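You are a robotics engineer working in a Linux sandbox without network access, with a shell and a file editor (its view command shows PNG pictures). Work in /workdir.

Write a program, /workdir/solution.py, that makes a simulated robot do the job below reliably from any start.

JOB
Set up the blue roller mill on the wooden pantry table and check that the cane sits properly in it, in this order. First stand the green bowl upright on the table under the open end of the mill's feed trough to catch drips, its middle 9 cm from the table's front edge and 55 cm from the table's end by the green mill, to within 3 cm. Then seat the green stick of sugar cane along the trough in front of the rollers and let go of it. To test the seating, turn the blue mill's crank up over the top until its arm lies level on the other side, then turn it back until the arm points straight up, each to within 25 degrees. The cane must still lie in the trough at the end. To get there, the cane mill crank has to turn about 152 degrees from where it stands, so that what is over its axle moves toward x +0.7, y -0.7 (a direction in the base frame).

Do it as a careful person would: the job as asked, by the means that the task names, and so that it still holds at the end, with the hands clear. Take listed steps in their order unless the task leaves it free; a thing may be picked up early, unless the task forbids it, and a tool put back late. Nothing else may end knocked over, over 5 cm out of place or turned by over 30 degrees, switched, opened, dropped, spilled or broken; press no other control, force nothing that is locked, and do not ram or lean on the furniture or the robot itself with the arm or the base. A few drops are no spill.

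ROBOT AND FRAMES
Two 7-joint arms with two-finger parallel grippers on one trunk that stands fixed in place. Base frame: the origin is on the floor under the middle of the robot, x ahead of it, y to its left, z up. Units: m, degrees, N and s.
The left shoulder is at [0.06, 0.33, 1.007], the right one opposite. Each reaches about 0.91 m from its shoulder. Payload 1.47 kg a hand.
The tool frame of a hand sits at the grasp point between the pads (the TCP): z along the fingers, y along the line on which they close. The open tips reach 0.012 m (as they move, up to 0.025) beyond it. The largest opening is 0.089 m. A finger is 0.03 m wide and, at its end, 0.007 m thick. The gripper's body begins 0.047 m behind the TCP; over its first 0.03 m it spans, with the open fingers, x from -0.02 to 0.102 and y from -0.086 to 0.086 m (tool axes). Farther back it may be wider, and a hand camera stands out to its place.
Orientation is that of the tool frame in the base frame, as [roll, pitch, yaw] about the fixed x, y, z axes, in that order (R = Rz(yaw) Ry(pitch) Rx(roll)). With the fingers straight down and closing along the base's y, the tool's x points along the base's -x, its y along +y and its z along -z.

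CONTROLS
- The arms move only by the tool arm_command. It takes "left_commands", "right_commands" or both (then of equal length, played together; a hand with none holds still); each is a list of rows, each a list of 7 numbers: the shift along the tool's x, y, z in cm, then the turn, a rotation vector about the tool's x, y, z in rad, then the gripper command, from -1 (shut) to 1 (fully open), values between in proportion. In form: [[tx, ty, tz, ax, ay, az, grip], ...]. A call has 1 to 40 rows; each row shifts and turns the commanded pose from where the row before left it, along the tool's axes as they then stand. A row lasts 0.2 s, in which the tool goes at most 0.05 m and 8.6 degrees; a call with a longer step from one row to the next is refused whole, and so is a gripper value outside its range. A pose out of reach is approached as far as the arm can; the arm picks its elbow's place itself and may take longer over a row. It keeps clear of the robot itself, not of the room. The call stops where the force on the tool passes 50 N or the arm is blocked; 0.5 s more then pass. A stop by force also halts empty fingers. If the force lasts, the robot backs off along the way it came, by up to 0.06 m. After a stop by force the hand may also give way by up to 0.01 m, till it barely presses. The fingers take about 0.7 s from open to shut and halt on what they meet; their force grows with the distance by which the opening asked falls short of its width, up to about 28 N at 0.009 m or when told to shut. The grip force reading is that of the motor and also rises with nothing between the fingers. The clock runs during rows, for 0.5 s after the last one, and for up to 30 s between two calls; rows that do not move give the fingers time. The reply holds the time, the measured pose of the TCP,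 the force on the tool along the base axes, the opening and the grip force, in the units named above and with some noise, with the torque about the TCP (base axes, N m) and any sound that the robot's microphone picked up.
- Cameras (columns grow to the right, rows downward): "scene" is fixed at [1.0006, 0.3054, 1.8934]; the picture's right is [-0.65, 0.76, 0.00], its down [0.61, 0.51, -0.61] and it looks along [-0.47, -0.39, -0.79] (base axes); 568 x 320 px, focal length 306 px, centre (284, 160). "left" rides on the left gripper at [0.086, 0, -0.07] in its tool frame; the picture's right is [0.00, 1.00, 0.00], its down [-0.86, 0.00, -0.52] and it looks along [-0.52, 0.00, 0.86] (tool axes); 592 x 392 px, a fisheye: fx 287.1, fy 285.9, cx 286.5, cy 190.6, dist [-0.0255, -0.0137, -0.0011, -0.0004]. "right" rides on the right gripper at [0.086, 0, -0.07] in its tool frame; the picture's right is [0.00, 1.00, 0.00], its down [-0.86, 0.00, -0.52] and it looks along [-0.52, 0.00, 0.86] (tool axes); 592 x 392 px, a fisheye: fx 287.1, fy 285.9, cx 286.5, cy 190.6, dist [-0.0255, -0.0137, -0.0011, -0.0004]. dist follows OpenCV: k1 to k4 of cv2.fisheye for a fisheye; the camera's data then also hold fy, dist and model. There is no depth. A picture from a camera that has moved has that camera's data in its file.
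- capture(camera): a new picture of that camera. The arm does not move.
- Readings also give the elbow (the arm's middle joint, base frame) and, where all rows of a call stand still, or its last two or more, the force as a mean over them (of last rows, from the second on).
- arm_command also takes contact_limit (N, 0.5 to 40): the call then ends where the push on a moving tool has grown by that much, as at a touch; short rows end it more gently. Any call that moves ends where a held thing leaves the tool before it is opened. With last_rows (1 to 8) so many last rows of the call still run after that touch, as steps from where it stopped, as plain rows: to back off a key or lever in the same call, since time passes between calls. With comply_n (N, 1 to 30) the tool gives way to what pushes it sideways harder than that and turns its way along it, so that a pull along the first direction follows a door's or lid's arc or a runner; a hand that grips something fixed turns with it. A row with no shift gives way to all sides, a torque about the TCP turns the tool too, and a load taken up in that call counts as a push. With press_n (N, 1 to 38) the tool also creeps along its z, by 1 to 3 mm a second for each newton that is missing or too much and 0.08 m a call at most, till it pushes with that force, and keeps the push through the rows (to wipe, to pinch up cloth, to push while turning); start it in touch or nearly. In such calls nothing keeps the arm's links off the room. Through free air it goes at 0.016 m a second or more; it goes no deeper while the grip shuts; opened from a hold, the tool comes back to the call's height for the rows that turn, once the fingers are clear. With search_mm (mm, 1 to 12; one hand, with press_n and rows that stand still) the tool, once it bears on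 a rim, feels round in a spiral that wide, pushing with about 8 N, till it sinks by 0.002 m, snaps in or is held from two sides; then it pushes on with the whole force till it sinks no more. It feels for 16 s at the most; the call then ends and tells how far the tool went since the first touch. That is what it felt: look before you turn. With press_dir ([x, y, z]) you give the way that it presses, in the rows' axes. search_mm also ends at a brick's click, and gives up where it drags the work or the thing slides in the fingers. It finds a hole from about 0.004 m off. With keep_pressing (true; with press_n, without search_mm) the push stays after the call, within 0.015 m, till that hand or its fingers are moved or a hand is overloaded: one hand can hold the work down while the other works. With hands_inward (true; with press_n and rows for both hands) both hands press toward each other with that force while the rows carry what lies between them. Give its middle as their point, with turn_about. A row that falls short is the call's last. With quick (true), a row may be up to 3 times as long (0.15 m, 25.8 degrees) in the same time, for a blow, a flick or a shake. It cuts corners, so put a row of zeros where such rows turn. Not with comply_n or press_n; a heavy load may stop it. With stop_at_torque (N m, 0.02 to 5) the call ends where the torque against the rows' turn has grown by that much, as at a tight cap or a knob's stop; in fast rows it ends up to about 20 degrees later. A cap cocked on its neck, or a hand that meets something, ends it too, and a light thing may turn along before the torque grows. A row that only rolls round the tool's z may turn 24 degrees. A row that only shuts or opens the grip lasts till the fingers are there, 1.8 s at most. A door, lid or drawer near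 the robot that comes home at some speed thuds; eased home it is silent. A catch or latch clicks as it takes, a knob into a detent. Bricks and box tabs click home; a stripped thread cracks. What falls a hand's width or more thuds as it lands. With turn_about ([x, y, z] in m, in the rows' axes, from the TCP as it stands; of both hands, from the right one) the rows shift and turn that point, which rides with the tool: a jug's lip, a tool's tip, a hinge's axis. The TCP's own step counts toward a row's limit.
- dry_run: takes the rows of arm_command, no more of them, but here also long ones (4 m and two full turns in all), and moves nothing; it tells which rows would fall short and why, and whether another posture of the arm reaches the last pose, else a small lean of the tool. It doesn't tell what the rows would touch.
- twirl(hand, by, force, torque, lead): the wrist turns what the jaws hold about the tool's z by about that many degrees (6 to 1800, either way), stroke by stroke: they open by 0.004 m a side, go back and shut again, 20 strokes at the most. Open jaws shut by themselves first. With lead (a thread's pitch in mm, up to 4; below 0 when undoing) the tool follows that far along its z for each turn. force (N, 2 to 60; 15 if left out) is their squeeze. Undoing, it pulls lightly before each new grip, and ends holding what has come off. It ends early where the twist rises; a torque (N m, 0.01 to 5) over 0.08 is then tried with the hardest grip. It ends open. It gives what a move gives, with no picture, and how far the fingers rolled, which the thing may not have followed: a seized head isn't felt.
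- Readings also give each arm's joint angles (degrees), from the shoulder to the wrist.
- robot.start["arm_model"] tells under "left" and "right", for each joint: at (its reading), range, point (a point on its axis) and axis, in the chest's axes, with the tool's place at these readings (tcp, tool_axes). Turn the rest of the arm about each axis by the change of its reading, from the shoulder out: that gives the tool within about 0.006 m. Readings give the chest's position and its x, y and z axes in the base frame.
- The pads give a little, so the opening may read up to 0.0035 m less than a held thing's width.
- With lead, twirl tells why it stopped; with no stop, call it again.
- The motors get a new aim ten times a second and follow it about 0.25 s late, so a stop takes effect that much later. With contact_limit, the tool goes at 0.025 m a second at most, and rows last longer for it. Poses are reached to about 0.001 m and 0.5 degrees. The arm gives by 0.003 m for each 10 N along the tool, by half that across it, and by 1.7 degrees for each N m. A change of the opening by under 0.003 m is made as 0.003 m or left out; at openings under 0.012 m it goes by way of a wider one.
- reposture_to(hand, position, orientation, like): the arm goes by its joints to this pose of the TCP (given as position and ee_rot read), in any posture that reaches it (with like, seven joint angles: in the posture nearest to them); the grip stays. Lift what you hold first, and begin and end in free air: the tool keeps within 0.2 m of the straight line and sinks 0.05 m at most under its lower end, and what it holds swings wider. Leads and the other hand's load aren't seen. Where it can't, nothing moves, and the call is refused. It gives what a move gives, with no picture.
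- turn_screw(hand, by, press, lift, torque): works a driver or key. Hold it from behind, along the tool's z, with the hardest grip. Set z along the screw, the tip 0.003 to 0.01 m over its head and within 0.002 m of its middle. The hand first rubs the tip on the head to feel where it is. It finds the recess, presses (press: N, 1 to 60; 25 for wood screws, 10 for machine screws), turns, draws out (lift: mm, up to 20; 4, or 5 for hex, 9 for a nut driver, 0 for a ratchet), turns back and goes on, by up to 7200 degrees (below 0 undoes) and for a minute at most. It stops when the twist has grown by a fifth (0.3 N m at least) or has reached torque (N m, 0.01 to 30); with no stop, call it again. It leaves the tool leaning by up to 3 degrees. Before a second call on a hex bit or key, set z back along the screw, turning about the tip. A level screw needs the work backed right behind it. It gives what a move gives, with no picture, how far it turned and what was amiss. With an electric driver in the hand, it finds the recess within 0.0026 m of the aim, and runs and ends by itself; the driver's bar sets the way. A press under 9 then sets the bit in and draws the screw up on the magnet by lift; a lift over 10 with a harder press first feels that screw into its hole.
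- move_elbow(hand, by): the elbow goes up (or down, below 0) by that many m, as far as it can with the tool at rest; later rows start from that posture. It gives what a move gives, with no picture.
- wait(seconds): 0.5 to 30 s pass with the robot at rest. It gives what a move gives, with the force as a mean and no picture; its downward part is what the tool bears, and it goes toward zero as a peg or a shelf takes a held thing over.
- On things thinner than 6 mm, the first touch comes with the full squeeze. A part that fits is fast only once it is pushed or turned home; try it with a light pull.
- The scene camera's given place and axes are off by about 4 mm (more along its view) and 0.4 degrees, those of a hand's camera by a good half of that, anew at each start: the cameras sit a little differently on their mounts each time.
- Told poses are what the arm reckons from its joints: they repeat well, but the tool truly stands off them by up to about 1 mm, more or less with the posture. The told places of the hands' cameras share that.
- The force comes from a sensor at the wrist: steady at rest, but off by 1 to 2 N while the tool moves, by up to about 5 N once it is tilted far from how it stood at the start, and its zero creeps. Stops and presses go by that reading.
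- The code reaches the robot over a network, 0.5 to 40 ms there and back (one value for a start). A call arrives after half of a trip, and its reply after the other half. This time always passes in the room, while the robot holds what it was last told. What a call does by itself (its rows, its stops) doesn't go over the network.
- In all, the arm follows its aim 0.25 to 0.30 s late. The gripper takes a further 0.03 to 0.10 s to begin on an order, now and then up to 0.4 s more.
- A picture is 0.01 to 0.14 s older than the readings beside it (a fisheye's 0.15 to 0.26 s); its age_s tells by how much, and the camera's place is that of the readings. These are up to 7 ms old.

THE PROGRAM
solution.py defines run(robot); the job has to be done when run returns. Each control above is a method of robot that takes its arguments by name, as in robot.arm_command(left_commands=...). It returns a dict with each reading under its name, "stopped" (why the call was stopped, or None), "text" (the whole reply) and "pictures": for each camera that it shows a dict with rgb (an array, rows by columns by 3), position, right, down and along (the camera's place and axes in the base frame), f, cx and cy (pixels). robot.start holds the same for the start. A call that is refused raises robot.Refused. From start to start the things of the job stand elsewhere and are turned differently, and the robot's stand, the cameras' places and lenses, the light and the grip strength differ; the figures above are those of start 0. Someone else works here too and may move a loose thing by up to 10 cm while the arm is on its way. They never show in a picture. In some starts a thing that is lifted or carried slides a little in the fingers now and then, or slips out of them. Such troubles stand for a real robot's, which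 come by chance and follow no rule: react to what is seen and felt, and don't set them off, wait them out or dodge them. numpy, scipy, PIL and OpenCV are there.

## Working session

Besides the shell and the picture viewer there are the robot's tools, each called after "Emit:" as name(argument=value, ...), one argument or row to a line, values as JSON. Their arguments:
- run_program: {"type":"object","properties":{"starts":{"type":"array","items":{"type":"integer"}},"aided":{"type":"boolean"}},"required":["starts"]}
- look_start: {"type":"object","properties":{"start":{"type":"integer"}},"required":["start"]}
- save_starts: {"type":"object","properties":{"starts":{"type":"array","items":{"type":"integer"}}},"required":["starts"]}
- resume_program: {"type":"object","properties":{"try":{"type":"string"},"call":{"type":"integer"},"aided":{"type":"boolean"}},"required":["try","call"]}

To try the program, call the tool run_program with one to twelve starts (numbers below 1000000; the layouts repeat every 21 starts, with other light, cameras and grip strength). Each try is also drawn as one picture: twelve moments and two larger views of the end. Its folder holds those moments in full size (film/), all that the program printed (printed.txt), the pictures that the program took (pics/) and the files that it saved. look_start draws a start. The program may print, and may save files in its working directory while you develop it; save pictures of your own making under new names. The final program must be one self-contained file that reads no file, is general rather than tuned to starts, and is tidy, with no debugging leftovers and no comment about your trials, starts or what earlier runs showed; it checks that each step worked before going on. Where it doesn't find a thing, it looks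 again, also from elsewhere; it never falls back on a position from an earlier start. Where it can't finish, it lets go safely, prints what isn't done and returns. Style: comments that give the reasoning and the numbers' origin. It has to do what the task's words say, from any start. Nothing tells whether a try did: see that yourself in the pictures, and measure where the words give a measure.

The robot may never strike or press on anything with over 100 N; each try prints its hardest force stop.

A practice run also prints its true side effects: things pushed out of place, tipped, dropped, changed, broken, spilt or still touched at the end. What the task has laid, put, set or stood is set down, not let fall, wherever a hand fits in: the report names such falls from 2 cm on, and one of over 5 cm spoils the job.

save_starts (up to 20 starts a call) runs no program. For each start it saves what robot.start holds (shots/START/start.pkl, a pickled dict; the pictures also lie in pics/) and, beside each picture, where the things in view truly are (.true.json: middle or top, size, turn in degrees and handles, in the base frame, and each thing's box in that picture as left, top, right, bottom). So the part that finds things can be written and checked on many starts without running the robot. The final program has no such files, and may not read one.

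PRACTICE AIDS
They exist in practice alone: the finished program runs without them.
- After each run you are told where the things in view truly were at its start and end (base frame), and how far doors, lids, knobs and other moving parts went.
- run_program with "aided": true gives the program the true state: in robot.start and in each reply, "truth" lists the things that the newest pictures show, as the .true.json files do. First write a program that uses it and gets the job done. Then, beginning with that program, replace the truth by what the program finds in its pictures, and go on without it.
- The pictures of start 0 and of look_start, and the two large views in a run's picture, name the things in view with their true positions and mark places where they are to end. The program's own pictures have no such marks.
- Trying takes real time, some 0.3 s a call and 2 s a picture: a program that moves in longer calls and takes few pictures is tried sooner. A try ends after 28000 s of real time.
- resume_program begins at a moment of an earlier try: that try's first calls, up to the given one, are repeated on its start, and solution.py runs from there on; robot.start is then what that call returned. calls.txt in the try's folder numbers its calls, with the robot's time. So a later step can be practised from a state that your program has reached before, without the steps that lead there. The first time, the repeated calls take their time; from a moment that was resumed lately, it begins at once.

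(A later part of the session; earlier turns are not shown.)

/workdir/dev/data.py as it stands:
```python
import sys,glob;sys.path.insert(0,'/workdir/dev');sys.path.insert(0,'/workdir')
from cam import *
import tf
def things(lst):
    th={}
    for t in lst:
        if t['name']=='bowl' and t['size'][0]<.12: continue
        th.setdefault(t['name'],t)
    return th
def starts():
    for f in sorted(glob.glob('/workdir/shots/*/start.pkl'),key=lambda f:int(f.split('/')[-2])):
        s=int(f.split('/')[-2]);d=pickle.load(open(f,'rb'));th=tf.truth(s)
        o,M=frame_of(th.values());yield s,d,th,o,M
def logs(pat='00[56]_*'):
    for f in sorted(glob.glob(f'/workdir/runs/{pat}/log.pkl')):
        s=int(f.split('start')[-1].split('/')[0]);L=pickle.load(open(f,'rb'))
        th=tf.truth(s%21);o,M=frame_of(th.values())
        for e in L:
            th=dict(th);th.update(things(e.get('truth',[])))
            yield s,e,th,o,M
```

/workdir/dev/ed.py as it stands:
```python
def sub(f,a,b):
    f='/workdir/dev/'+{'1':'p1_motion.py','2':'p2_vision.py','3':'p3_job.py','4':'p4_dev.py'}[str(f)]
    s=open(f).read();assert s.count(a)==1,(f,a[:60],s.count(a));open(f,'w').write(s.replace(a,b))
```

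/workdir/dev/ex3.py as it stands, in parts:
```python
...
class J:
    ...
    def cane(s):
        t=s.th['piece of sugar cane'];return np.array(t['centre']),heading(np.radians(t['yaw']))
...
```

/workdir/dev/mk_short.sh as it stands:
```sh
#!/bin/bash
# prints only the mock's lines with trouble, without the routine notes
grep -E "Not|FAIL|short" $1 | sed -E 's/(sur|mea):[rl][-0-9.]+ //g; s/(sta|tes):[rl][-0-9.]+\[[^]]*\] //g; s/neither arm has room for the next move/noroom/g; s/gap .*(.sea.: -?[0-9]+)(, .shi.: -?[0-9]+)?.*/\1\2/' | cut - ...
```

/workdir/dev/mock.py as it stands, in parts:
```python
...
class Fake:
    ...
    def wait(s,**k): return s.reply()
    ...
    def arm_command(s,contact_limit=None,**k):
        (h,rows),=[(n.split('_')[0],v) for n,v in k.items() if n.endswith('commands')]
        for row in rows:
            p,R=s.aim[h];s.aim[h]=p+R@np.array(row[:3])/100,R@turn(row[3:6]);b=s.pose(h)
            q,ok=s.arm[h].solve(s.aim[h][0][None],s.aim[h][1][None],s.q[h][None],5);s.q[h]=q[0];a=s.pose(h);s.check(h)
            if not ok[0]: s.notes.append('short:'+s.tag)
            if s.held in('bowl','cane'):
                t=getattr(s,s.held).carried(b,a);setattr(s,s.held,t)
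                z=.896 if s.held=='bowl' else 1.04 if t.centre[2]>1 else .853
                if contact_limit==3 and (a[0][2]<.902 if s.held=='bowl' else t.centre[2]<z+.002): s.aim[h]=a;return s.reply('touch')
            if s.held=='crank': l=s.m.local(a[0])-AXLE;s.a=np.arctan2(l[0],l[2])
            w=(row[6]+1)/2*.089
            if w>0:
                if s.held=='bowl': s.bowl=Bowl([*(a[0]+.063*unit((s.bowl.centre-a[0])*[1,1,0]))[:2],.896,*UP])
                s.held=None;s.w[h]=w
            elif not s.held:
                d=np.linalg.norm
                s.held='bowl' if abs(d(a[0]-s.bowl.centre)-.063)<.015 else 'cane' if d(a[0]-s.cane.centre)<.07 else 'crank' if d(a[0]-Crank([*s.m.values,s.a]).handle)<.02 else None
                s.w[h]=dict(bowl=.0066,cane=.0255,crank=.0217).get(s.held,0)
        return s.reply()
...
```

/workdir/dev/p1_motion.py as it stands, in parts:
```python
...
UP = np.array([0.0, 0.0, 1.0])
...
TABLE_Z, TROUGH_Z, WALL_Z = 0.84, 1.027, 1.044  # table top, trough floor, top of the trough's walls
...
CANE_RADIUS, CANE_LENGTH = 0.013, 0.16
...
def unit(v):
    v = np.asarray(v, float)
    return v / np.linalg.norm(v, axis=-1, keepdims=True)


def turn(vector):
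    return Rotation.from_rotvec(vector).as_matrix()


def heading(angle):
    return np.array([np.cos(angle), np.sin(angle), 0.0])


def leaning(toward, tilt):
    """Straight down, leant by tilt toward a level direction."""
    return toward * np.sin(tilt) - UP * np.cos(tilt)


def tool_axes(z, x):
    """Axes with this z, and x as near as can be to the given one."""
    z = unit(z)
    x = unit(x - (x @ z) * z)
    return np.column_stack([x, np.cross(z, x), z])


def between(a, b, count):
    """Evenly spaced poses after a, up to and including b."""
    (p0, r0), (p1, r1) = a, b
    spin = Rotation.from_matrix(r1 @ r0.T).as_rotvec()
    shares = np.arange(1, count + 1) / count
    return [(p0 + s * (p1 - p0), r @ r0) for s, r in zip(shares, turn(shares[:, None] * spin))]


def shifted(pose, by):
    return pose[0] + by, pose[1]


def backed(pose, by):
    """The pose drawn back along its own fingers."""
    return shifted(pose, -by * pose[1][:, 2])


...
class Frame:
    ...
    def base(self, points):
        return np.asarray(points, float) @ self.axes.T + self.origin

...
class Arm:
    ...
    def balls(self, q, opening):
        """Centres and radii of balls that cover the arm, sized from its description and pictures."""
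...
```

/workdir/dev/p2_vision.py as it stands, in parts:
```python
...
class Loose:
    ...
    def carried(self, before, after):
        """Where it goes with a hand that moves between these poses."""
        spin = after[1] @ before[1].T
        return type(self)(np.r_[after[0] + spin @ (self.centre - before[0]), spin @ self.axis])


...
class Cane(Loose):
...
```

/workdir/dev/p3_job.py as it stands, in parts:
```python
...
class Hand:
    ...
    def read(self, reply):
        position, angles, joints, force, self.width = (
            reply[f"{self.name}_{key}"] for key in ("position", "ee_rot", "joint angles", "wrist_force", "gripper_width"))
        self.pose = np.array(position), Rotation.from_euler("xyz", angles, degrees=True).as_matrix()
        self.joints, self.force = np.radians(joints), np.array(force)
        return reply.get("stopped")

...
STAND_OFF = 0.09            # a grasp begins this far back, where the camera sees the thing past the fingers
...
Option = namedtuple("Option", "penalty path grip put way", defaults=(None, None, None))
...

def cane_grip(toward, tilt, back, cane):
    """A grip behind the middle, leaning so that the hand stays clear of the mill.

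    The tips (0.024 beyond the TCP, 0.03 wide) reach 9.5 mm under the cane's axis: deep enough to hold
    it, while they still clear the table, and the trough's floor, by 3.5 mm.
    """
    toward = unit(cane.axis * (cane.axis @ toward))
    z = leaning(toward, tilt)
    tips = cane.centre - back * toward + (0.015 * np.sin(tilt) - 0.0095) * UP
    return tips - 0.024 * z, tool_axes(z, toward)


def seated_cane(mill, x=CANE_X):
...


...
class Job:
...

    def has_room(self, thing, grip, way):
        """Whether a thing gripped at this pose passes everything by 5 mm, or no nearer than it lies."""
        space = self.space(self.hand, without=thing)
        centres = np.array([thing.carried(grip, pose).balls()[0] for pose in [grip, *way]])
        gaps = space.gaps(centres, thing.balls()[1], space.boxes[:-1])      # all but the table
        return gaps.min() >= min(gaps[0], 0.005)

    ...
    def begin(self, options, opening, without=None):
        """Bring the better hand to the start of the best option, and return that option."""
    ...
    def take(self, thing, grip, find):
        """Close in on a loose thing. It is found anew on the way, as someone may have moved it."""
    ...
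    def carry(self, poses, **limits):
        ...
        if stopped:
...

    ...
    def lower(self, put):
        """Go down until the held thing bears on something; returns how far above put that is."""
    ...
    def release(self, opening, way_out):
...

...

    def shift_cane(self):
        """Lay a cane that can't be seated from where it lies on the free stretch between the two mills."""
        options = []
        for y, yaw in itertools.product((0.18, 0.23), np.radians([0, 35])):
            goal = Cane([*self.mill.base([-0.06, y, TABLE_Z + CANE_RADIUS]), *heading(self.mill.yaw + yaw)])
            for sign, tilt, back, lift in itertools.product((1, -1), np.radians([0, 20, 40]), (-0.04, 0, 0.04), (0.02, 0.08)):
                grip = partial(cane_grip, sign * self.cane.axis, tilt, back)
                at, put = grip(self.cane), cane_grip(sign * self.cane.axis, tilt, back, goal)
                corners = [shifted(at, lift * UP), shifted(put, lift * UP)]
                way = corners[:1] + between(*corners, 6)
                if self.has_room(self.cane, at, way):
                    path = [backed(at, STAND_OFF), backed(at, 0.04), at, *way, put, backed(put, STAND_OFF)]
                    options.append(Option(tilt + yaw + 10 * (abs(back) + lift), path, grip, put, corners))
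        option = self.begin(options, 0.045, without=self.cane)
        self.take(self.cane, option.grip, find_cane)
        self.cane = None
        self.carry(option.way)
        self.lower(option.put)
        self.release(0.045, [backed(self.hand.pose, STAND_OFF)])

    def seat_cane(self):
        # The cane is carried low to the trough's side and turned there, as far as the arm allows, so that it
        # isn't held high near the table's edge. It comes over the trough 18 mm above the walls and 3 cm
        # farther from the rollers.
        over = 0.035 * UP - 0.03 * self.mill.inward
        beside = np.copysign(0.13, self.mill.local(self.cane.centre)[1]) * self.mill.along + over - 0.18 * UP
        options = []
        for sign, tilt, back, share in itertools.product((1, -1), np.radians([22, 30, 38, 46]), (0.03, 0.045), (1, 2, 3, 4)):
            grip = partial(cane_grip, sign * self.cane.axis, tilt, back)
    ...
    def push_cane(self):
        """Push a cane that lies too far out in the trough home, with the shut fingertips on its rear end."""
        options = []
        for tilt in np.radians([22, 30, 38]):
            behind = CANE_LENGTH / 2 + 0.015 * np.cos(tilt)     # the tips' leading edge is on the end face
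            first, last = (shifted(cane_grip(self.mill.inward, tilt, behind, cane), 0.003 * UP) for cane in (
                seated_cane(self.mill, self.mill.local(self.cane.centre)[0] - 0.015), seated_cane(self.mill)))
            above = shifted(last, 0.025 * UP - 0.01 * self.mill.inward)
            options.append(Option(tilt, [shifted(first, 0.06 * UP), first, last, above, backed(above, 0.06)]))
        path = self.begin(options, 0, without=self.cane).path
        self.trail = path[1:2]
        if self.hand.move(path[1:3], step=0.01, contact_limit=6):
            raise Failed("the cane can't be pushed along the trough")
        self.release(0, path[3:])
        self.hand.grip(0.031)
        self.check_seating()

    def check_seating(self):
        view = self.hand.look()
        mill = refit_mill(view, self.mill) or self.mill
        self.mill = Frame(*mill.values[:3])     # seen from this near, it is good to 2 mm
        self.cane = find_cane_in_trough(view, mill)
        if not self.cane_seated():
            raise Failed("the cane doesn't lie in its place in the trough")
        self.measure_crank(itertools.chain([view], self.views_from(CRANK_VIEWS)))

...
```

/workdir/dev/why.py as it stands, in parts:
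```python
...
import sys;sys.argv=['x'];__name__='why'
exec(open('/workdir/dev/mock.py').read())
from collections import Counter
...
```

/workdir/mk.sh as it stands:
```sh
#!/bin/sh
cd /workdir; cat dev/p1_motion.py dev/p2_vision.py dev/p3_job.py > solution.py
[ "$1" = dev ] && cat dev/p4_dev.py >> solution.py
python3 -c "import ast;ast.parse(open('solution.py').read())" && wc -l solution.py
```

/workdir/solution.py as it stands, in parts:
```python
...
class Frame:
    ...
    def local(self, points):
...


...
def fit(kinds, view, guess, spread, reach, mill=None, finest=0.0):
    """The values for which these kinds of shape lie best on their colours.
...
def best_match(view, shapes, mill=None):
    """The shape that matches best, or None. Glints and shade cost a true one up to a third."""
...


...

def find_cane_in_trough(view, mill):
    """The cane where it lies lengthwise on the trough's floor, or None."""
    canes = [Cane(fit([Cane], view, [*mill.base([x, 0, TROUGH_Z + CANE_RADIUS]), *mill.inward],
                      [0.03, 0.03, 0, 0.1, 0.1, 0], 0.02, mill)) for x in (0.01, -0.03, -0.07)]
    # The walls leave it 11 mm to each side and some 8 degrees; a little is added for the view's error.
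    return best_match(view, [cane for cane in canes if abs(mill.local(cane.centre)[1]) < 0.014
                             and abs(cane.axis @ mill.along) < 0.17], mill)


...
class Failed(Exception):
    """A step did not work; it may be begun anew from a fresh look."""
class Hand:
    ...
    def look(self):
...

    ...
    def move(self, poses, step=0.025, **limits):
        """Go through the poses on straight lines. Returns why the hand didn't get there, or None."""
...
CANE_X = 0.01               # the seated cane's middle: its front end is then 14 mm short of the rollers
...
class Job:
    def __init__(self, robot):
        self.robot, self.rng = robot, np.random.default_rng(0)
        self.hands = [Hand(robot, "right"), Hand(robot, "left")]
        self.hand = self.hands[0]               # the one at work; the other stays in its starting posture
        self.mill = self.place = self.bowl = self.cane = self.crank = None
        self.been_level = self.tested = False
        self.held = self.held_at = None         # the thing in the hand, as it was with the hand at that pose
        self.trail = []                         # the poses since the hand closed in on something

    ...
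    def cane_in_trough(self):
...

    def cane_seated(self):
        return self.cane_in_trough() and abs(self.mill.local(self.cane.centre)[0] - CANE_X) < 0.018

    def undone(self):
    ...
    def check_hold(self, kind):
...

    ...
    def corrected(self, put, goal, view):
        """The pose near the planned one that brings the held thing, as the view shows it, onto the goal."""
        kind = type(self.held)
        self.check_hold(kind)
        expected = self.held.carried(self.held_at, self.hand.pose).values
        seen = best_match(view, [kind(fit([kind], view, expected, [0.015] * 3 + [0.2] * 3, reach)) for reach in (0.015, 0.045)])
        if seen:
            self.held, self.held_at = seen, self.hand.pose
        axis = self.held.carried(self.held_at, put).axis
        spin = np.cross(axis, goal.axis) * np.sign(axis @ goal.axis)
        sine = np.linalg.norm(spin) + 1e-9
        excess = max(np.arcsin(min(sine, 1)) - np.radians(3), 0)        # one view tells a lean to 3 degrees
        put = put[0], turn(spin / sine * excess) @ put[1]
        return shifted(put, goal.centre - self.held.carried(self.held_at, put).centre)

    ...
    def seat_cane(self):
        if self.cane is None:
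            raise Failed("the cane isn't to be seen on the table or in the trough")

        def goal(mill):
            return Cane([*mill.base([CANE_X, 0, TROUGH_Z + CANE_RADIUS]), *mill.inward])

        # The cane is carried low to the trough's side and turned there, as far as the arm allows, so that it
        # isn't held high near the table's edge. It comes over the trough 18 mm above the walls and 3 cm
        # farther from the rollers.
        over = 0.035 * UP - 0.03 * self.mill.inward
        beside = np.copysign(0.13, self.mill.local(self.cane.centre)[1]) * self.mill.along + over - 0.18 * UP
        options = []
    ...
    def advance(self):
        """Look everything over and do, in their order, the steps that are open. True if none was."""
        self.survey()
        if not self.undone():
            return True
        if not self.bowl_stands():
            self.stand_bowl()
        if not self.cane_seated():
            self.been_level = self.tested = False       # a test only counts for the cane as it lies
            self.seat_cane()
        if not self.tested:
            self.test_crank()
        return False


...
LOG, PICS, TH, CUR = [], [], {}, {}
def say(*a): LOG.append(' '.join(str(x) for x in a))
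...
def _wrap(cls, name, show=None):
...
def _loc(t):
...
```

```bash
cd /workdir && python3 - <<'EOF'
import sys,re;sys.path.insert(0,'dev')
from ed import sub
s=open('dev/p3_job.py').read()
a=s.index('    def shift_cane(self):');b=s.index('    def seat_cane(self):')
s=s[:a]+'''    def shift_cane(self):
        """Lay a cane that can't be seated from where it lies on the free stretch between the two mills.

        To get round the trough the hand may come askew by 30 degrees: the pads turn the cane as they shut.
        """
        options = []
        for sign, back, skew in itertools.product((1, -1), (-0.04, 0, 0.04), np.radians([0, -30, 30])):
            toward = sign * self.cane.axis
            squared = turned_cane(toward, back, skew, self.cane)
            for tilt, yaw, lift in itertools.product(np.radians([0, 20, 40, 55]), np.radians([0, 45]), (0.02, 0.08)):
                goal = Cane([*self.mill.base([-0.06, 0.2, TABLE_Z + CANE_RADIUS]), *heading(self.mill.yaw + yaw)])
                grip = partial(cane_grip, toward, tilt, back, skew=skew)
                at, put = grip(self.cane), cane_grip(squared.axis, tilt, back, goal)
                corners = [shifted(at, lift * UP), shifted(put, lift * UP)]
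                way = corners[:1] + between(*corners, 6)
                if self.has_room(self.cane, squared, at, way):
                    path = [backed(at, STAND_OFF), backed(at, 0.04), at, *way, put, backed(put, STAND_OFF)]
                    options.append(Option(tilt + yaw + 2 * abs(skew) + 10 * (abs(back) + lift), path, grip, put, corners))
        option = self.begin(options, 0.075, without=self.cane)
        self.take(self.cane, option.grip, find_cane)
        self.cane = None
        self.carry(option.way)
        self.lower(option.put)
        self.release(0.045, [backed(self.hand.pose, STAND_OFF)])

'''+s[b:]
open('dev/p3_job.py','w').write(s)
sub(3,'''    def has_room(self, thing, grip, way):
        """Whether a thing gripped at this pose passes everything by 5 mm, or no nearer than it lies."""
        space = self.space(self.hand, without=thing)
        centres = np.array([thing.carried(grip, pose).balls()[0] for pose in [grip, *way]])
        gaps = space.gaps(centres, thing.balls()[1], space.boxes[:-1])      # all but the table
''','''    def cane_passes(self, held, grip, way):
        """Whether the cane, held at this pose, passes everything by 5 mm, or no nearer than it lies now."""
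        space = self.space(self.hand, without=self.cane)
        canes = [self.cane, held] + [held.carried(grip, pose) for pose in way]
        centres, radii = zip(*(cane.balls() for cane in canes))
        gaps = space.gaps(np.array(centres), radii[0], space.boxes[:-1])    # all but the table
''')
sub(3,"self.has_room(self.cane, squared, at, way)","self.cane_passes(squared, at, way)")
sub(3,"self.has_room(self.cane, at, way)","self.cane_passes(self.cane, at, way)")
sub(3,'''def cane_grip(toward, tilt, back, cane):
''','''def turned_cane(toward, back, skew, cane):
    """The cane with its axis pointing roughly this way, turned by skew about a point behind its middle."""
    before = unit(cane.axis * (cane.axis @ toward))
    after = turn(skew * UP) @ before
    return Cane([*(cane.centre + back * (after - before)), *after])


def cane_grip(toward, tilt, back, cane, skew=0.0):
''')
sub(3,'''    toward = unit(cane.axis * (cane.axis @ toward))
    z = leaning(toward, tilt)
    tips = cane.centre - back * toward + (0.015 * np.sin(tilt) - 0.0095) * UP
    return tips - 0.024 * z, tool_axes(z, toward)
''','''    cane = turned_cane(toward, back, skew, cane)
    z = leaning(cane.axis, tilt)
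    tips = cane.centre - back * cane.axis + (0.015 * np.sin(tilt) - 0.0095) * UP
    return tips - 0.024 * z, tool_axes(z, cane.axis)
''')
s=open('dev/mock.py').read()
s=s.replace("                s.w[h]=dict(bowl","""                if s.held=='cane':
                    ax=unit(np.cross(a[1][:,1],UP));ax*=np.sign(ax@s.cane.axis);t=a[0]+.024*a[1][:,2];k=(s.cane.centre-t)@s.cane.axis
                    s.cane=Cane([*(s.cane.centre+k*(ax-s.cane.axis)),*ax])
                s.w[h]=dict(bowl""")
open('dev/mock.py','w').write(s)
EOF
export OMP_NUM_THREADS=1; python3 dev/mock.py 'range(21)' cane 2 > /tmp/mc2.txt 2>&1 & python3 dev/mock.py 'range(21)' cane 1 > /tmp/mc1.txt 2>&1; wait; dev/mk_short.sh /tmp/mc1.txt; dev/mk_short.sh /tmp/mc2.txt
```

```text
0 B [-20. 142.] C [-107.  289.] Done shi:l1.9[23 60] FAIL shift_: noroom sea:l-0.0[62  0] 'sea': 35
1 B [ 20. 213.] C [-87. 208.] Done shi:l2.3[16 62] FAIL shift_: noroom sea:l-0.0[62  0] 'sea': 35
6 B [  4. 160.] C [-89. 284.] Done shi:l2.6[16 80] FAIL shift_: noroom sea:l-0.0[62  0] 'sea': 35
10 B [ 60. 218.] C [-124.  150.] Done shi:r0.8[0 0] FAIL shift_: noroom sea:r-0.3[50  0] 'sea': 40
11 B [-19. 248.] C [-77. 148.] Done shi:l1.9[ 51 -39] FAIL shift_: noroom sea:r0.2[72  0] 'sea': 30
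12 B [-26. 197.] C [-130.  156.] Done shi:l2.0[ 24 -24] FAIL shift_: noroom sea:r-0.0[62  0] 'sea': 35
13 B [ 39. 205.] C [-49. 223.] Done shi:r0.6[0 0] FAIL shift_: noroom sea:r-0.3[50  0] 'sea': 40
done: 21 of 21
0 B [-20. 142.] C [-114.  274.] Done shi:l1.9[24 60] FAIL shift_: noroom sea:l-0.0[62  0] 'sea': 35
1 B [ 20. 213.] C [-137.  137.] Done shi:l2.3[40 50] FAIL shift_: noroom sea:l-0.0[62  0] 'sea': 35
2 B [  8. 231.] C [-88. 169.] Done shi:l1.9[ 44 -47] FAIL shift_: noroom sea:r0.2[72  0] 'sea': 30
4 B [ 11. 202.] C [-81. 272.] Done shi:l1.9[20 61] FAIL shift_: noroom sea:r0.2[72  0] 'sea': 30
6 B [  4. 160.] C [-87. 143.] Done shi:l2.2[ 51 -64] FAIL shift_: noroom sea:l-0.0[62  0] 'sea': 35
12 B [-26. 197.] C [-107.  148.] Done shi:l2.3[34 54] FAIL shift_: noroom sea:r0.2[72  0] 'sea': 30
17 B [ 28. 223.] C [-96. 270.] Done shi:l1.9[ 53 -36] FAIL shift_: noroom sea:r0.2[72  0] 'sea': 30
19 B [ -8. 100.] C [-112.  163.] Done shi:r0.2[0 0] FAIL shift_: noroom sea:r-0.3[50  0] 'sea': 40
20 B [ 43. 253.] C [-66. 229.] Not  FAIL shift_: noroom gap {'ben': 744, 'sur': 81, 'sta': 45} 7s
done: 20 of 21
```

```bash
cd /workdir && python3 - <<'EOF'
import sys;sys.path.insert(0,'dev')
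from ed import sub
sub(4,"if name in ('survey', 'stand_bowl', 'seat_cane',","if name in ('survey', 'stand_bowl', 'seat_cane', 'shift_cane', 'push_cane',")
sub(4,"_wrap(Job, 'advance');","_wrap(Job, 'advance'); _wrap(Job, 'shift_cane'); _wrap(Job, 'push_cane', lambda j, r: _loc(j.cane));")
EOF
./mk.sh dev && sed -i 's/np.radians(\[0, -30, 30\])/np.radians([-30, 30])/' solution.py && cat >> solution.py <<'EOF'

_seat = Job.seat_cane
def _seat2(self):
    if not CUR.get('shifted'):
        CUR['shifted'] = 1; self.shift_cane(); raise Failed('forced shift')
    seated_cane.__defaults__ = (-0.035,)
    try: _seat(self)
    finally: seated_cane.__defaults__ = (CANE_X,)
Job.seat_cane = _seat2
def _skip(self): self.tested = True
Job.test_crank = _skip
EOF
```

```text
1314 solution.py
```

Emit:
run_program(
  starts=[47,48,50],
  aided=true,
)

```text
start 47: the program ran to its end; ended at 145 s after 84 calls; force stops 0; side effects: none; picture: runs/012_start47/film.png
truly, at the start (base frame, m): bowl middle [0.75, -0.143, 0.868], turned 139.0 degrees; pantry table top [0.485, -0.527, 0.84], turned -45.0 degrees; piece of sugar cane middle [0.681, -0.016, 0.853], turned -135.0 degrees; cane mill trough top [0.623, -0.269, 1.027], turned -45.0 degrees; cane mill crank middle [0.557, -0.37, 1.128], turned to 118.0 degrees (shut 0.0, open 360.0)
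truly, at the end (base frame, m): bowl middle [0.539, -0.198, 0.868], turned 139.0 degrees; pantry table top [0.485, -0.527, 0.84], turned -45.0 degrees; piece of sugar cane middle [0.628, -0.275, 1.04], turned 135.0 degrees; cane mill trough top [0.623, -0.269, 1.027], turned -45.0 degrees; cane mill crank middle [0.557, -0.37, 1.128], turned to 118.0 degrees (shut 0.0, open 360.0); upper cane roller middle [0.711, -0.358, 1.074], turned to -118.0 degrees (shut 0.0, open 360.0); lower cane roller middle [0.711, -0.358, 1.006], turned to 118.0 degrees (shut 0.0, open 360.0); walnut middle [0.391, -0.351, 0.856], turned -48.0 degrees; bar glass middle [0.711, -0.358, 0.887], turned -45.0 degrees; wooden nut dish middle [0.379, -0.379, 0.856], turned -45.0 degrees; walnut middle [0.386, -0.396, 0.857], turned -56.0 degrees
truly, parts that move: cane mill crank turns from 0 (shut) to 360 (open) degrees: 118 at the start, 118 to 118 on the way, 118 at the end; upper cane roller turns from 0 (shut) to 360 (open) degrees: -118 at the start, -118 to -118 on the way, -118 at the end; lower cane roller turns from 0 (shut) to 360 (open) degrees: 118 at the start, 118 to 118 on the way, 118 at the end; corn mill crank turns from 0 (shut) to 360 (open) degrees: 0 at the start, 0 to 0 on the way, 0 at the end
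Done: the bowl stands in its place, the cane lies in the trough, the crank went over and back.
t 145.4 ['forced shift', "the cane doesn't lie in its place in the trough"]

start 48: the program ran to its end; ended at 173 s after 98 calls; force stops 0; side effects: none; picture: runs/012_start48/film.png
truly, at the start (base frame, m): bowl middle [0.81, -0.089, 0.868], turned -118.0 degrees; pantry table top [0.556, -0.457, 0.84], turned -45.0 degrees; piece of sugar cane middle [0.752, 0.054, 0.853], turned -135.0 degrees; cane mill trough top [0.694, -0.198, 1.027], turned -45.0 degrees; cane mill crank middle [0.627, -0.299, 1.128], turned to 118.0 degrees (shut 0.0, open 360.0)
truly, at the end (base frame, m): bowl middle [0.619, -0.122, 0.868], turned -135.0 degrees; pantry table top [0.556, -0.457, 0.84], turned -45.0 degrees; piece of sugar cane middle [0.697, -0.204, 1.04], turned 134.0 degrees; cane mill trough top [0.694, -0.198, 1.027], turned -45.0 degrees; cane mill crank middle [0.627, -0.299, 1.128], turned to 118.0 degrees (shut 0.0, open 360.0); beaker with dried maize middle [0.956, 0.189, 0.875], turned -15.0 degrees; upper cane roller middle [0.782, -0.287, 1.074], turned to -118.0 degrees (shut 0.0, open 360.0); lower cane roller middle [0.782, -0.287, 1.006], turned to 118.0 degrees (shut 0.0, open 360.0); bowl middle [1.033, 0.028, 0.868], turned -45.0 degrees; corn mill crank middle [1.04, -0.135, 0.971], turned to 0.0 degrees (shut 0.0, open 360.0); bar glass middle [0.782, -0.287, 0.887], turned -45.0 degrees
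truly, parts that move: cane mill crank turns from 0 (shut) to 360 (open) degrees: 118 at the start, 118 to 118 on the way, 118 at the end; upper cane roller turns from 0 (shut) to 360 (open) degrees: -118 at the start, -118 to -118 on the way, -118 at the end; lower cane roller turns from 0 (shut) to 360 (open) degrees: 118 at the start, 118 to 118 on the way, 118 at the end; corn mill crank turns from 0 (shut) to 360 (open) degrees: 0 at the start, 0 to 0 on the way, 0 at the end
Done: the bowl stands in its place, the cane lies in the trough, the crank went over and back.
t 172.7 ['forced shift', "the cane doesn't lie in its place in the trough"]

start 50: the program ran to its end; ended at 147 s after 84 calls; force stops 0; side effects: none; picture: runs/012_start50/film.png
truly, at the start (base frame, m): bowl middle [0.749, -0.217, 0.868], turned 1.0 degrees; pantry table top [0.45, -0.563, 0.84], turned -45.0 degrees; piece of sugar cane middle [0.646, -0.052, 0.853], turned -135.0 degrees; cane mill trough top [0.588, -0.305, 1.027], turned -45.0 degrees; cane mill crank middle [0.521, -0.405, 1.128], turned to 118.0 degrees (shut 0.0, open 360.0)
truly, at the end (base frame, m): bowl middle [0.51, -0.233, 0.868], turned 3.0 degrees; pantry table top [0.45, -0.563, 0.84], turned -45.0 degrees; piece of sugar cane middle [0.595, -0.312, 1.04], turned 135.0 degrees; cane mill trough top [0.588, -0.305, 1.027], turned -45.0 degrees; cane mill crank middle [0.521, -0.405, 1.128], turned to 118.0 degrees (shut 0.0, open 360.0); upper cane roller middle [0.676, -0.393, 1.074], turned to -118.0 degrees (shut 0.0, open 360.0); lower cane roller middle [0.676, -0.393, 1.006], turned to 118.0 degrees (shut 0.0, open 360.0); walnut middle [0.355, -0.386, 0.856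], turned -48.0 degrees; bar glass middle [0.676, -0.393, 0.887], turned -45.0 degrees; wooden nut dish middle [0.344, -0.414, 0.856], turned -45.0 degrees; walnut middle [0.351, -0.431, 0.857], turned -56.0 degrees
truly, parts that move: cane mill crank turns from 0 (shut) to 360 (open) degrees: 118 at the start, 118 to 118 on the way, 118 at the end; upper cane roller turns from 0 (shut) to 360 (open) degrees: -118 at the start, -118 to -118 on the way, -118 at the end; lower cane roller turns from 0 (shut) to 360 (open) degrees: 118 at the start, 118 to 118 on the way, 118 at the end; corn mill crank turns from 0 (shut) to 360 (open) degrees: 0 at the start, 0 to 0 on the way, 0 at the end
Done: the bowl stands in its place, the cane lies in the trough, the crank went over and back.
t 147.1 ['forced shift', "the cane doesn't lie in its place in the trough"]
```

```bash
cd /workdir && for s in 47 48 50; do echo == $s; awk '/^shift_cane/,/FAILED/' runs/012_start$s/log.txt | grep -vE "choose|route|rep [rl]" | cut -c1-130 | tail -13; awk '/^push_cane/,/^ push_cane/' runs/012_start$s/log.txt | grep -vE "choose|route|rep [rl]" | cut -c1-130; done
```

```text
== 47
  #28 arm r t=47.6 p [-154  197  928] F [-0.3  0.6  0.8] w 0.0752  
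  #30 pic7 right t=48.6 B[-110   -9  868]t0 C[-138  220  853]y-90h31 K-62.0
  #31 arm r t=50.4 p [-150  202  908] F [0.2 0.5 0.6] w 0.0752  
  #33 pic8 right t=51.4 B[-110   -9  868]t0 C[-138  220  853]y-90h31 K-62.0
  #34 arm r t=54.0 p [-143  214  870] F [-0.1  0.6  0.8] w 0.0752  
  #35 arm r t=55.7 p [-143  214  871] F [0.5 0.6 0.9] w 0.0256  
 take [-139  221  853]ax[  -1 -100    0] (1.1s)
  #36 arm r t=59.0 p [-77 195 891] F [-0.1  1.1 -1.2] w 0.0256  
  #37 arm r t=61.1 p [-76 195 871] F [ 0.4  1.2 -0.2] w 0.0256 stopped in row 8 (right hand): the force on the tool changed by as 
 lower -0.4 (0.0s)
  #38 arm r t=62.9 p [-76 195 871] F [-0.   0.8 -0.1] w 0.0448  
  #39 arm r t=64.3 p [-107  196  955] F [ 0.2  0.8 -0.2] w 0.0448  
FAILED forced shift
push_cane
  #75 arm r t=127.3 p [-155    0 1121] F [0.3 1.3 0.3] w 0.0  
 begin right pen 0.38 z[ 37.  -0. -93.] q[ 28.  -4.   2. 101. -21.  79.  79.] (0.1s)
  #76 arm r t=132.7 p [ -96    0 1061] F [-0.5  1.5  0. ] w 0.0  
  #77 arm r t=134.3 p [-129    0 1141] F [0.1 1.3 0.1] w 0.0  
  #78 arm r t=135.8 p [-129    0 1142] F [-0.1  0.9  0.3] w 0.0308  
  #80 pic18 right t=136.9 B[-110   -9  868]t0 C[   8   -1 1040]y0h31 K-62.0
measure_crank
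 measure_crank -61.7 (0.5s)
 push_cane [   9   -1 1043]ax[100  -1   0] (1.4s)
== 48
  #30 arm l t=59.8 p [-154  156  928] F [ 0.1 -0.6 -0.3] w 0.0748  
  #32 pic7 left t=60.8 B[-107    1  868]t0 C[-137  219  853]y-90h31 K-62.0
  #33 arm l t=62.5 p [-151  161  909] F [-0.1 -0.1  0. ] w 0.0748  
  #35 pic8 left t=63.5 B[-107    1  868]t0 C[-137  219  853]y-90h31 K-62.0
  #36 arm l t=66.1 p [-145  173  871] F [-0.1 -0.2 -0.4] w 0.0748  
  #37 arm l t=68.2 p [-144  174  873] F [-0.1  0.1  2.2] w 0.0256  
 take [-140  220  853]ax[   0 -100    0] (1.1s)
  #38 arm l t=71.4 p [-108  203  892] F [-0.2 -0.2 -0.8] w 0.0256  
  #39 arm l t=73.5 p [-108  203  873] F [0.3 0.  0.2] w 0.0256 stopped in row 8 (left hand): the force on the tool changed by as m
 lower 1.5 (0.0s)
  #40 arm l t=75.1 p [-108  203  873] F [ 0.  -0.1 -0.1] w 0.0449  
  #41 arm l t=76.6 p [-140  203  958] F [ 0.1 -0.1 -0.3] w 0.0449  
FAILED forced shift
push_cane
  #84 arm l t=146.5 p [-162    2 1122] F [-0.1 -0.4 -0.5] w 0.0  
 begin left pen 0.52 z[ 50.   0. -87.] q[ 38.  15.  -1.  85.   5.  51. -10.] (0.1s)
  #85 arm l t=152.0 p [ -99    3 1061] F [-0.6 -0.4 -0.3] w 0.0  
  #86 arm l t=153.5 p [-139    4 1138] F [ 0.1 -0.4 -0.8] w 0.0  
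  #87 arm l t=155.3 p [-139    3 1138] F [ 0.1 -0.6 -0.4] w 0.0307  
  #89 pic19 left t=156.3 B[-107    1  868]t0 C[   6   -2 1040]y-1h31 K-62.0
measure_crank
 measure_crank -61.2 (0.5s)
 push_cane [   7    1 1041]ax[100  -1   0] (1.3s)
== 50
  #28 arm r t=48.7 p [-141  223  927] F [-0.1  0.4  0. ] w 0.0748  
  #30 pic7 right t=49.7 B[-106   -4  868]t0 C[-138  220  853]y-90h31 K-62.0
  #31 arm r t=51.5 p [-141  222  907] F [0.1 0.4 0.4] w 0.0748  
  #33 pic8 right t=52.5 B[-106   -4  868]t0 C[-138  220  853]y-90h31 K-62.0
  #34 arm r t=55.1 p [-141  222  867] F [0.3 0.3 0.2] w 0.0748  
  #35 arm r t=56.9 p [-141  222  868] F [ 0.2 -0.1  0.3] w 0.0251  
 take [-141  222  853]ax[   0 -100    0] (1.0s)
  #36 arm r t=60.0 p [-60 198 887] F [ 0.2  0.5 -1.3] w 0.0251  
  #37 arm r t=62.1 p [-60 197 868] F [-0.1  0.4  0.6] w 0.0251 stopped in row 8 (right hand): the force on the tool changed by as 
 lower 0.0 (0.0s)
  #38 arm r t=63.7 p [-60 197 868] F [-0.   0.6  0.1] w 0.0451  
  #39 arm r t=65.0 p [-60 197 957] F [ 0.3  0.4 -0.3] w 0.0451  
FAILED forced shift
push_cane
  #75 arm r t=128.8 p [-156    4 1121] F [-0.1  0.1 -0.2] w 0.0  
 begin right pen 0.38 z[ 37.  -0. -93.] q[ 30. -13.  -0. 109. -22.  78.  78.] (0.1s)
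  #76 arm r t=134.2 p [ -93    4 1061] F [-0.4  0.3 -0.1] w 0.0  
  #77 arm r t=135.8 p [-127    4 1142] F [ 0.2  0.5 -0.2] w 0.0  
  #78 arm r t=137.4 p [-126    4 1142] F [ 0.1  0.4 -0.1] w 0.0308  
  #80 pic18 right t=138.4 B[-106   -4  868]t0 C[  10    0 1040]y0h31 K-62.0
measure_crank
 measure_crank -61.4 (0.5s)
 push_cane [  11    3 1039]ax[100  -1   0] (1.4s)
```

```bash
cd /workdir && python3 - <<'EOF'
import sys;sys.path.insert(0,'dev')
from ed import sub
sub(3,"        self.been_level = self.tested = False\n        self.held","        self.cane_placed = self.been_level = self.tested = False\n        self.held")
sub(3,'''        return self.cane_in_trough() and abs(self.mill.local(self.cane.centre)[0] - CANE_X) < 0.018
''','''        """From afar its dark end face makes it seem up to 13 mm farther in, so the hand must have placed it."""
        return self.cane_placed and self.cane_in_trough() and self.mill.local(self.cane.centre)[0] > CANE_X - 0.018
''')
sub(3,'''    def check_seating(self):
        view = self.hand.look()
''','''    def check_seating(self):
        self.cane_placed = True
        view = self.hand.look()
''')
sub(3,"            self.been_level = self.tested = False       # a test only counts for the cane as it lies\n            if self.cane is None:\n                raise Failed(\"the cane isn't to be seen on the table or in the trough\")\n",
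"            if self.cane is None:\n                raise Failed(\"the cane isn't to be seen on the table or in the trough\")\n            self.cane_placed = self.been_level = self.tested = False    # a test only counts for the cane as it lies\n")
sub(3,"self.mill.local(self.cane.centre)[0] - 0.015), seated_cane(self.mill)))","start), seated_cane(self.mill)))")
sub(3,'''        options = []
        for tilt in np.radians([22, 30, 38]):
''','''        start = min(self.mill.local(self.cane.centre)[0], CANE_X) - 0.025       # twice the error of seeing it
        options = []
        for tilt in np.radians([22, 30, 38]):
''')
sub(3,'''            first, last = (shifted(cane_grip(self.mill.inward, tilt, behind, cane), 0.003 * UP) for cane in (
                seated_cane(self.mill, start), seated_cane(self.mill)))
''','''            first, last = (shifted(cane_grip(self.mill.inward, tilt, behind, seated_cane(self.mill, x)), 0.003 * UP)
                           for x in (start, CANE_X))
''')
sub(3,"        self.hand.grip(0.031)\n        self.check_seating()","        self.hand.grip(0.031)                   # to see between the fingers\n        self.check_seating()")
sub(3,'''            self.shift_cane()
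            raise
''','''            self.shift_cane()
            raise                               # the next attempt finds it in its new place
''')
sub(3,'''        """The pose near the planned one that brings the held thing, as the view shows it, onto the goal."""
        kind = type(self.held)
        self.check_hold(kind)
        expected = self.held.carried(self.held_at, self.hand.pose).values
        seen = best_match(view, [kind(fit([kind], view, expected, [0.015] * 3 + [0.2] * 3, reach)) for reach in (0.015, 0.045)])
''','''        """The pose near the planned one that brings the held cane onto the goal, however it has slid."""
        self.check_hold(Cane)
        seen = refit_cane(view, self.held.carried(self.held_at, self.hand.pose))
''')
sub(2,'''def find_cane_in_trough(''','''def refit_cane(view, cane):
    """The cane near where it is expected, at any height and slope, or None."""
    return best_match(view, [Cane(fit([Cane], view, cane.values, [0.015] * 3 + [0.2] * 3, reach))
                             for reach in (0.015, 0.045)])


def find_cane_in_trough(''')
EOF
./mk.sh dev && cat >> solution.py <<'EOF'

_carry, _fm = Job.carry, find_mill
def _mode(j): return int(round(1000 * j.robot.start['truth'][0]['centre'][0] if False else CUR['mode']))
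def find_mill(view):
    CUR['fm'] = CUR.get('fm', 0) + 1
    r = None if CUR['fm'] == 1 else _fm(view)
    say(' find_mill', CUR['fm'], r and 1000 * CUR['m'].local(r.origin))
    return r
def _carry2(self, poses, **k):
    n = CUR[type(self.held).name] = CUR.get(type(self.held).name, 0) + 1
    x = CUR['m'].origin[0]; mode = 0 if x > .68 else 1 if x > .64 else 2
    drop = (isinstance(self.held, Bowl) and n == 2) or (isinstance(self.held, Cane) and n == (2, 2, 3)[mode])
    if drop:
        if isinstance(self.held, Bowl) or mode == 1: self.hand.move(between(self.hand.aim, poses[0], 10)[:6])
        self.hand.grip(0.05 if mode < 2 else 0.033); self.robot.wait(seconds=1); self.hand.grip(0)
    _carry(self, poses, **k)
Job.carry = _carry2
def _skip(self): self.tested = True
Job.test_crank = _skip
EOF
```

```text
1321 solution.py
```

Emit:
run_program(
  starts=[48,44,47],
  aided=true,
)

```text
start 48: the program ran to its end; ended at 206 s after 128 calls; force stops 0; side effects: none; picture: runs/013_start48/film.png
truly, at the start (base frame, m): bowl middle [0.81, -0.089, 0.868], turned -118.0 degrees; pantry table top [0.556, -0.457, 0.84], turned -45.0 degrees; piece of sugar cane middle [0.752, 0.054, 0.853], turned -135.0 degrees; cane mill trough top [0.694, -0.198, 1.027], turned -45.0 degrees; cane mill crank middle [0.627, -0.299, 1.128], turned to 118.0 degrees (shut 0.0, open 360.0)
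truly, at the end (base frame, m): bowl middle [0.612, -0.126, 0.868], turned -131.0 degrees; pantry table top [0.556, -0.457, 0.84], turned -45.0 degrees; piece of sugar cane middle [0.702, -0.206, 1.04], turned 135.0 degrees; cane mill trough top [0.694, -0.198, 1.027], turned -45.0 degrees; cane mill crank middle [0.627, -0.299, 1.128], turned to 118.0 degrees (shut 0.0, open 360.0); upper cane roller middle [0.782, -0.287, 1.074], turned to -118.0 degrees (shut 0.0, open 360.0); lower cane roller middle [0.782, -0.287, 1.006], turned to 118.0 degrees (shut 0.0, open 360.0); walnut middle [0.461, -0.28, 0.856], turned -48.0 degrees; bar glass middle [0.782, -0.287, 0.887], turned -45.0 degrees; wooden nut dish middle [0.45, -0.308, 0.856], turned -45.0 degrees; walnut middle [0.457, -0.325, 0.857], turned -56.0 degrees
truly, parts that move: cane mill crank turns from 0 (shut) to 360 (open) degrees: 118 at the start, 118 to 118 on the way, 118 at the end; upper cane roller turns from 0 (shut) to 360 (open) degrees: -118 at the start, -118 to -118 on the way, -118 at the end; lower cane roller turns from 0 (shut) to 360 (open) degrees: 118 at the start, 118 to 118 on the way, 118 at the end; corn mill crank turns from 0 (shut) to 360 (open) degrees: 0 at the start, 0 to 0 on the way, 0 at the end
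Done: the bowl stands in its place, the cane lies in the trough, the crank went over and back.
t 206.3 ["the bowl isn't properly in the hand", "the bowl isn't where it was", "the cane isn't properly in the hand"]

start 44: the program ran to its end; ended at 314 s after 175 calls; force stops 0; side effects: cane was dropped, not set down; picture: runs/013_start44/film.png
truly, at the start (base frame, m): bowl middle [0.827, -0.077, 0.868], turned -78.0 degrees; pantry table top [0.52, -0.492, 0.84], turned -45.0 degrees; piece of sugar cane middle [0.717, 0.019, 0.853], turned -135.0 degrees; cane mill trough top [0.658, -0.234, 1.027], turned -45.0 degrees; cane mill crank middle [0.592, -0.334, 1.128], turned to 118.0 degrees (shut 0.0, open 360.0)
truly, at the end (base frame, m): bowl middle [0.583, -0.157, 0.868], turned -110.0 degrees; pantry table top [0.52, -0.492, 0.84], turned -45.0 degrees; piece of sugar cane middle [0.983, -0.129, 0.853], turned 95.0 degrees; cane mill trough top [0.658, -0.234, 1.027], turned -45.0 degrees; cane mill crank middle [0.592, -0.334, 1.128], turned to 118.0 degrees (shut 0.0, open 360.0); upper cane roller middle [0.747, -0.322, 1.074], turned to -118.0 degrees (shut 0.0, open 360.0); walnut middle [0.426, -0.315, 0.856], turned -48.0 degrees; walnut middle [0.422, -0.361, 0.857], turned -56.0 degrees; wooden nut dish middle [0.414, -0.344, 0.856], turned -45.0 degrees; walnut middle [0.386, -0.359, 0.857], turned -44.0 degrees; lower cane roller middle [0.747, -0.322, 1.006], turned to 118.0 degrees (shut 0.0, open 360.0)
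truly, parts that move: cane mill crank turns from 0 (shut) to 360 (open) degrees: 118 at the start, 118 to 118 on the way, 118 at the end; upper cane roller turns from 0 (shut) to 360 (open) degrees: -118 at the start, -118 to -118 on the way, -118 at the end; lower cane roller turns from 0 (shut) to 360 (open) degrees: 118 at the start, 118 to 118 on the way, 118 at the end; corn mill crank turns from 0 (shut) to 360 (open) degrees: 0 at the start, 0 to 0 on the way, 0 at the end
Not done: seating the cane, turning the crank over and back. Last trouble: the cane isn't to be seen on the table or in the trough.
t 313.1 ["the bowl isn't where it was", "the bowl isn't properly in the hand", "the cane isn't properly in the hand", 'neither arm has room for the next move', 'neither arm has room for the next move', 'neither arm has room for the next move', 'neither arm has room for the next move', 'neither arm has room for the next move', 'neither arm has room for the next move', "the cane isn't to be seen on the table or in the trough"]

start 47: the program ran to its end; ended at 166 s after 100 calls; force stops 0; side effects: none; picture: runs/013_start47/film.png
truly, at the start (base frame, m): bowl middle [0.75, -0.143, 0.868], turned 139.0 degrees; pantry table top [0.485, -0.527, 0.84], turned -45.0 degrees; piece of sugar cane middle [0.681, -0.016, 0.853], turned -135.0 degrees; cane mill trough top [0.623, -0.269, 1.027], turned -45.0 degrees; cane mill crank middle [0.557, -0.37, 1.128], turned to 118.0 degrees (shut 0.0, open 360.0)
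truly, at the end (base frame, m): bowl middle [0.542, -0.195, 0.868], turned 141.0 degrees; pantry table top [0.485, -0.527, 0.84], turned -45.0 degrees; piece of sugar cane middle [0.633, -0.262, 1.04], turned 135.0 degrees; cane mill trough top [0.623, -0.269, 1.027], turned -45.0 degrees; cane mill crank middle [0.557, -0.37, 1.128], turned to 118.0 degrees (shut 0.0, open 360.0); upper cane roller middle [0.711, -0.358, 1.074], turned to -118.0 degrees (shut 0.0, open 360.0); lower cane roller middle [0.711, -0.358, 1.006], turned to 118.0 degrees (shut 0.0, open 360.0); walnut middle [0.391, -0.351, 0.856], turned -48.0 degrees; bar glass middle [0.711, -0.358, 0.887], turned -45.0 degrees; wooden nut dish middle [0.379, -0.379, 0.856], turned -45.0 degrees; walnut middle [0.386, -0.396, 0.857], turned -56.0 degrees
truly, parts that move: cane mill crank turns from 0 (shut) to 360 (open) degrees: 118 at the start, 118 to 118 on the way, 118 at the end; upper cane roller turns from 0 (shut) to 360 (open) degrees: -118 at the start, -118 to -118 on the way, -118 at the end; lower cane roller turns from 0 (shut) to 360 (open) degrees: 118 at the start, 118 to 118 on the way, 118 at the end; corn mill crank turns from 0 (shut) to 360 (open) degrees: 0 at the start, 0 to 0 on the way, 0 at the end
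Done: the bowl stands in its place, the cane lies in the trough, the crank went over and back.
t 166.1 ["the bowl isn't properly in the hand", "the cane isn't properly in the hand"]
```

```bash
cd /workdir && for s in 48 44 47; do echo == $s; grep -E "find_mill|FAILED|^ survey|thud|sound" runs/013_start$s/log.txt | cut -c1-135 | awk '!s[$0]++' | head -12; done; echo; awk '/cane isn.t properly/{f=1} f' runs/013_start44/log.txt | grep -E "pic|begin" | cut -c1-120 | head -14
```

```text
== 48
 find_mill 1 None
 find_mill 2 [-0.3  2.1 -0.8]
 survey mill[-2.   1.5] 0.1 place[-107.9   -3.2] bowl [  2 161 896]ax[  0   0 100] cane [-138  222  853]ax[  0 100   0] (4.4s)
FAILED the bowl isn't properly in the hand
 survey mill[-2.   1.5] 0.1 place[-107.9   -3.2] bowl [-73  68 896]ax[  0   0 100] cane [-138  222  853]ax[  0 100   0] (1.2s)
FAILED the bowl isn't where it was
 survey mill[-2.   1.5] 0.1 place[-107.9   -3.2] bowl [-24  80 896]ax[  0   0 100] cane [-138  222  853]ax[  0 100   0] (0.9s)
  #88 arm r t=140.1 p [-102  155 1093] F [ 0.1 -1.1 -0.2] w 0.0496  ['heard: thud']
FAILED the cane isn't properly in the hand
 survey mill[-2.   1.5] 0.1 place[-107.9   -3.2] bowl [-111   -4  896]ax[  0   0 100] cane [-104  153  853]ax[70 72  0] (1.5s)
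 survey mill[-0.5 -1.3] -0.0 place[-107.9   -3.2] bowl [-110   -4  896]ax[  0   0 100] cane [  20    2 1042]ax[100   1   0] (1.0s)
== 44
 find_mill 1 None
 find_mill 2 None
 find_mill 3 None
 find_mill 4 None
 find_mill 5 [ 6.  -0.4 -4. ]
 find_mill 6 None
 survey mill[1.4 2.2] -1.6 place[-104.9    2. ] bowl [  6 231 896]ax[  0   0 100] cane [-137  221  853]ax[  0 100   0] (11.6s)
FAILED the bowl isn't where it was
 survey mill[1.4 2.2] -1.6 place[-104.9    2. ] bowl [-32 304 896]ax[  0   0 100] cane [-135  224  853]ax[  1 100   0] (1.5s)
FAILED the bowl isn't properly in the hand
 survey mill[1.4 2.2] -1.6 place[-104.9    2. ] bowl [-78 119 896]ax[  0   0 100] cane [-135  225  853]ax[  2 100   0] (1.2s)
  #101 arm r t=169.2 p [ -68   61 1096] F [ 0.5  1.2 -0.4] w 0.0496  ['heard: thud']
== 47
 find_mill 1 None
 find_mill 2 [-2.  -5.9  4.6]
 survey mill[-7.8 -3.5] -0.2 place[-110.7   -5.6] bowl [ -1 175 896]ax[  0   0 100] cane [-136  219  853]ax[  0 100   0] (4.9s)
FAILED the bowl isn't properly in the hand
 survey mill[-7.8 -3.5] -0.2 place[-110.7   -5.6] bowl [-87  65 896]ax[  0   0 100] cane [-136  218  853]ax[  1 100   0] (1.1s)
FAILED the cane isn't properly in the hand
 survey mill[-7.8 -3.5] -0.2 place[-110.7   -5.6] bowl [-111   -7  896]ax[  0   0 100] cane [ -31    9 1045]ax[100  -1   0] (1.2s)
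 survey mill[-3.6  0.3] -0.2 place[-110.7   -5.6] bowl [-111   -7  896]ax[  0   0 100] cane [   8    9 1045]ax[100   0   0] (1.2s)

 begin right pen 0.00 z[ 11.  16. -98.] q[  36.   11.  -15.   68.    0.   91. -111.] (0.6s)
  #110 pic24 right t=185.0 B[-107    1  868]t0 C[156 304 853]y-40h28 K-62.0
 begin left pen 1.27 z[ 22.  17. -96.] q[ 40.  36. -20.  48.   6.  82. 157.] (0.5s)
  #116 pic25 left t=196.6 B[-107    1  868]t0 C[156 304 853]y-40h28 K-62.0
 begin right pen 0.00 z[ 11.  16. -98.] q[  27.   11.   -4.   68.   -2.   91. -110.] (0.5s)
  #121 pic26 right t=205.9 B[-107    1  868]t0 C[156 304 853]y-40h28 K-62.0
 begin left pen 1.27 z[ 22.  17. -96.] q[ 42.  37. -26.  47.  11.  83. 156.] (0.6s)
  #126 pic27 left t=214.1 B[-107    1  868]t0 C[156 304 853]y-40h28 K-62.0
 begin right pen 0.00 z[ 11.  16. -98.] q[  16.   11.   10.   67.   -5.   91. -108.] (0.7s)
  #131 pic28 right t=222.8 B[-107    1  868]t0 C[156 304 853]y-40h28 K-62.0
 begin left pen 2.00 z[ 88.   0. -48.] q[ 17.  16.   6.  96.  66.  21. -77.] (0.2s)
  #135 pic29 left t=232.0 B[-107    1  868]t0 C[156 304 853]y-40h28 K-62.0
 begin right pen 0.00 z[ 11.  16. -98.] q[  25.   11.   -1.   67.   -3.   91. -110.] (0.2s)
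  #139 pic30 right t=242.0 B[-107    1  868]t0 C[156 304 853]y-40h28 K-62.0
```

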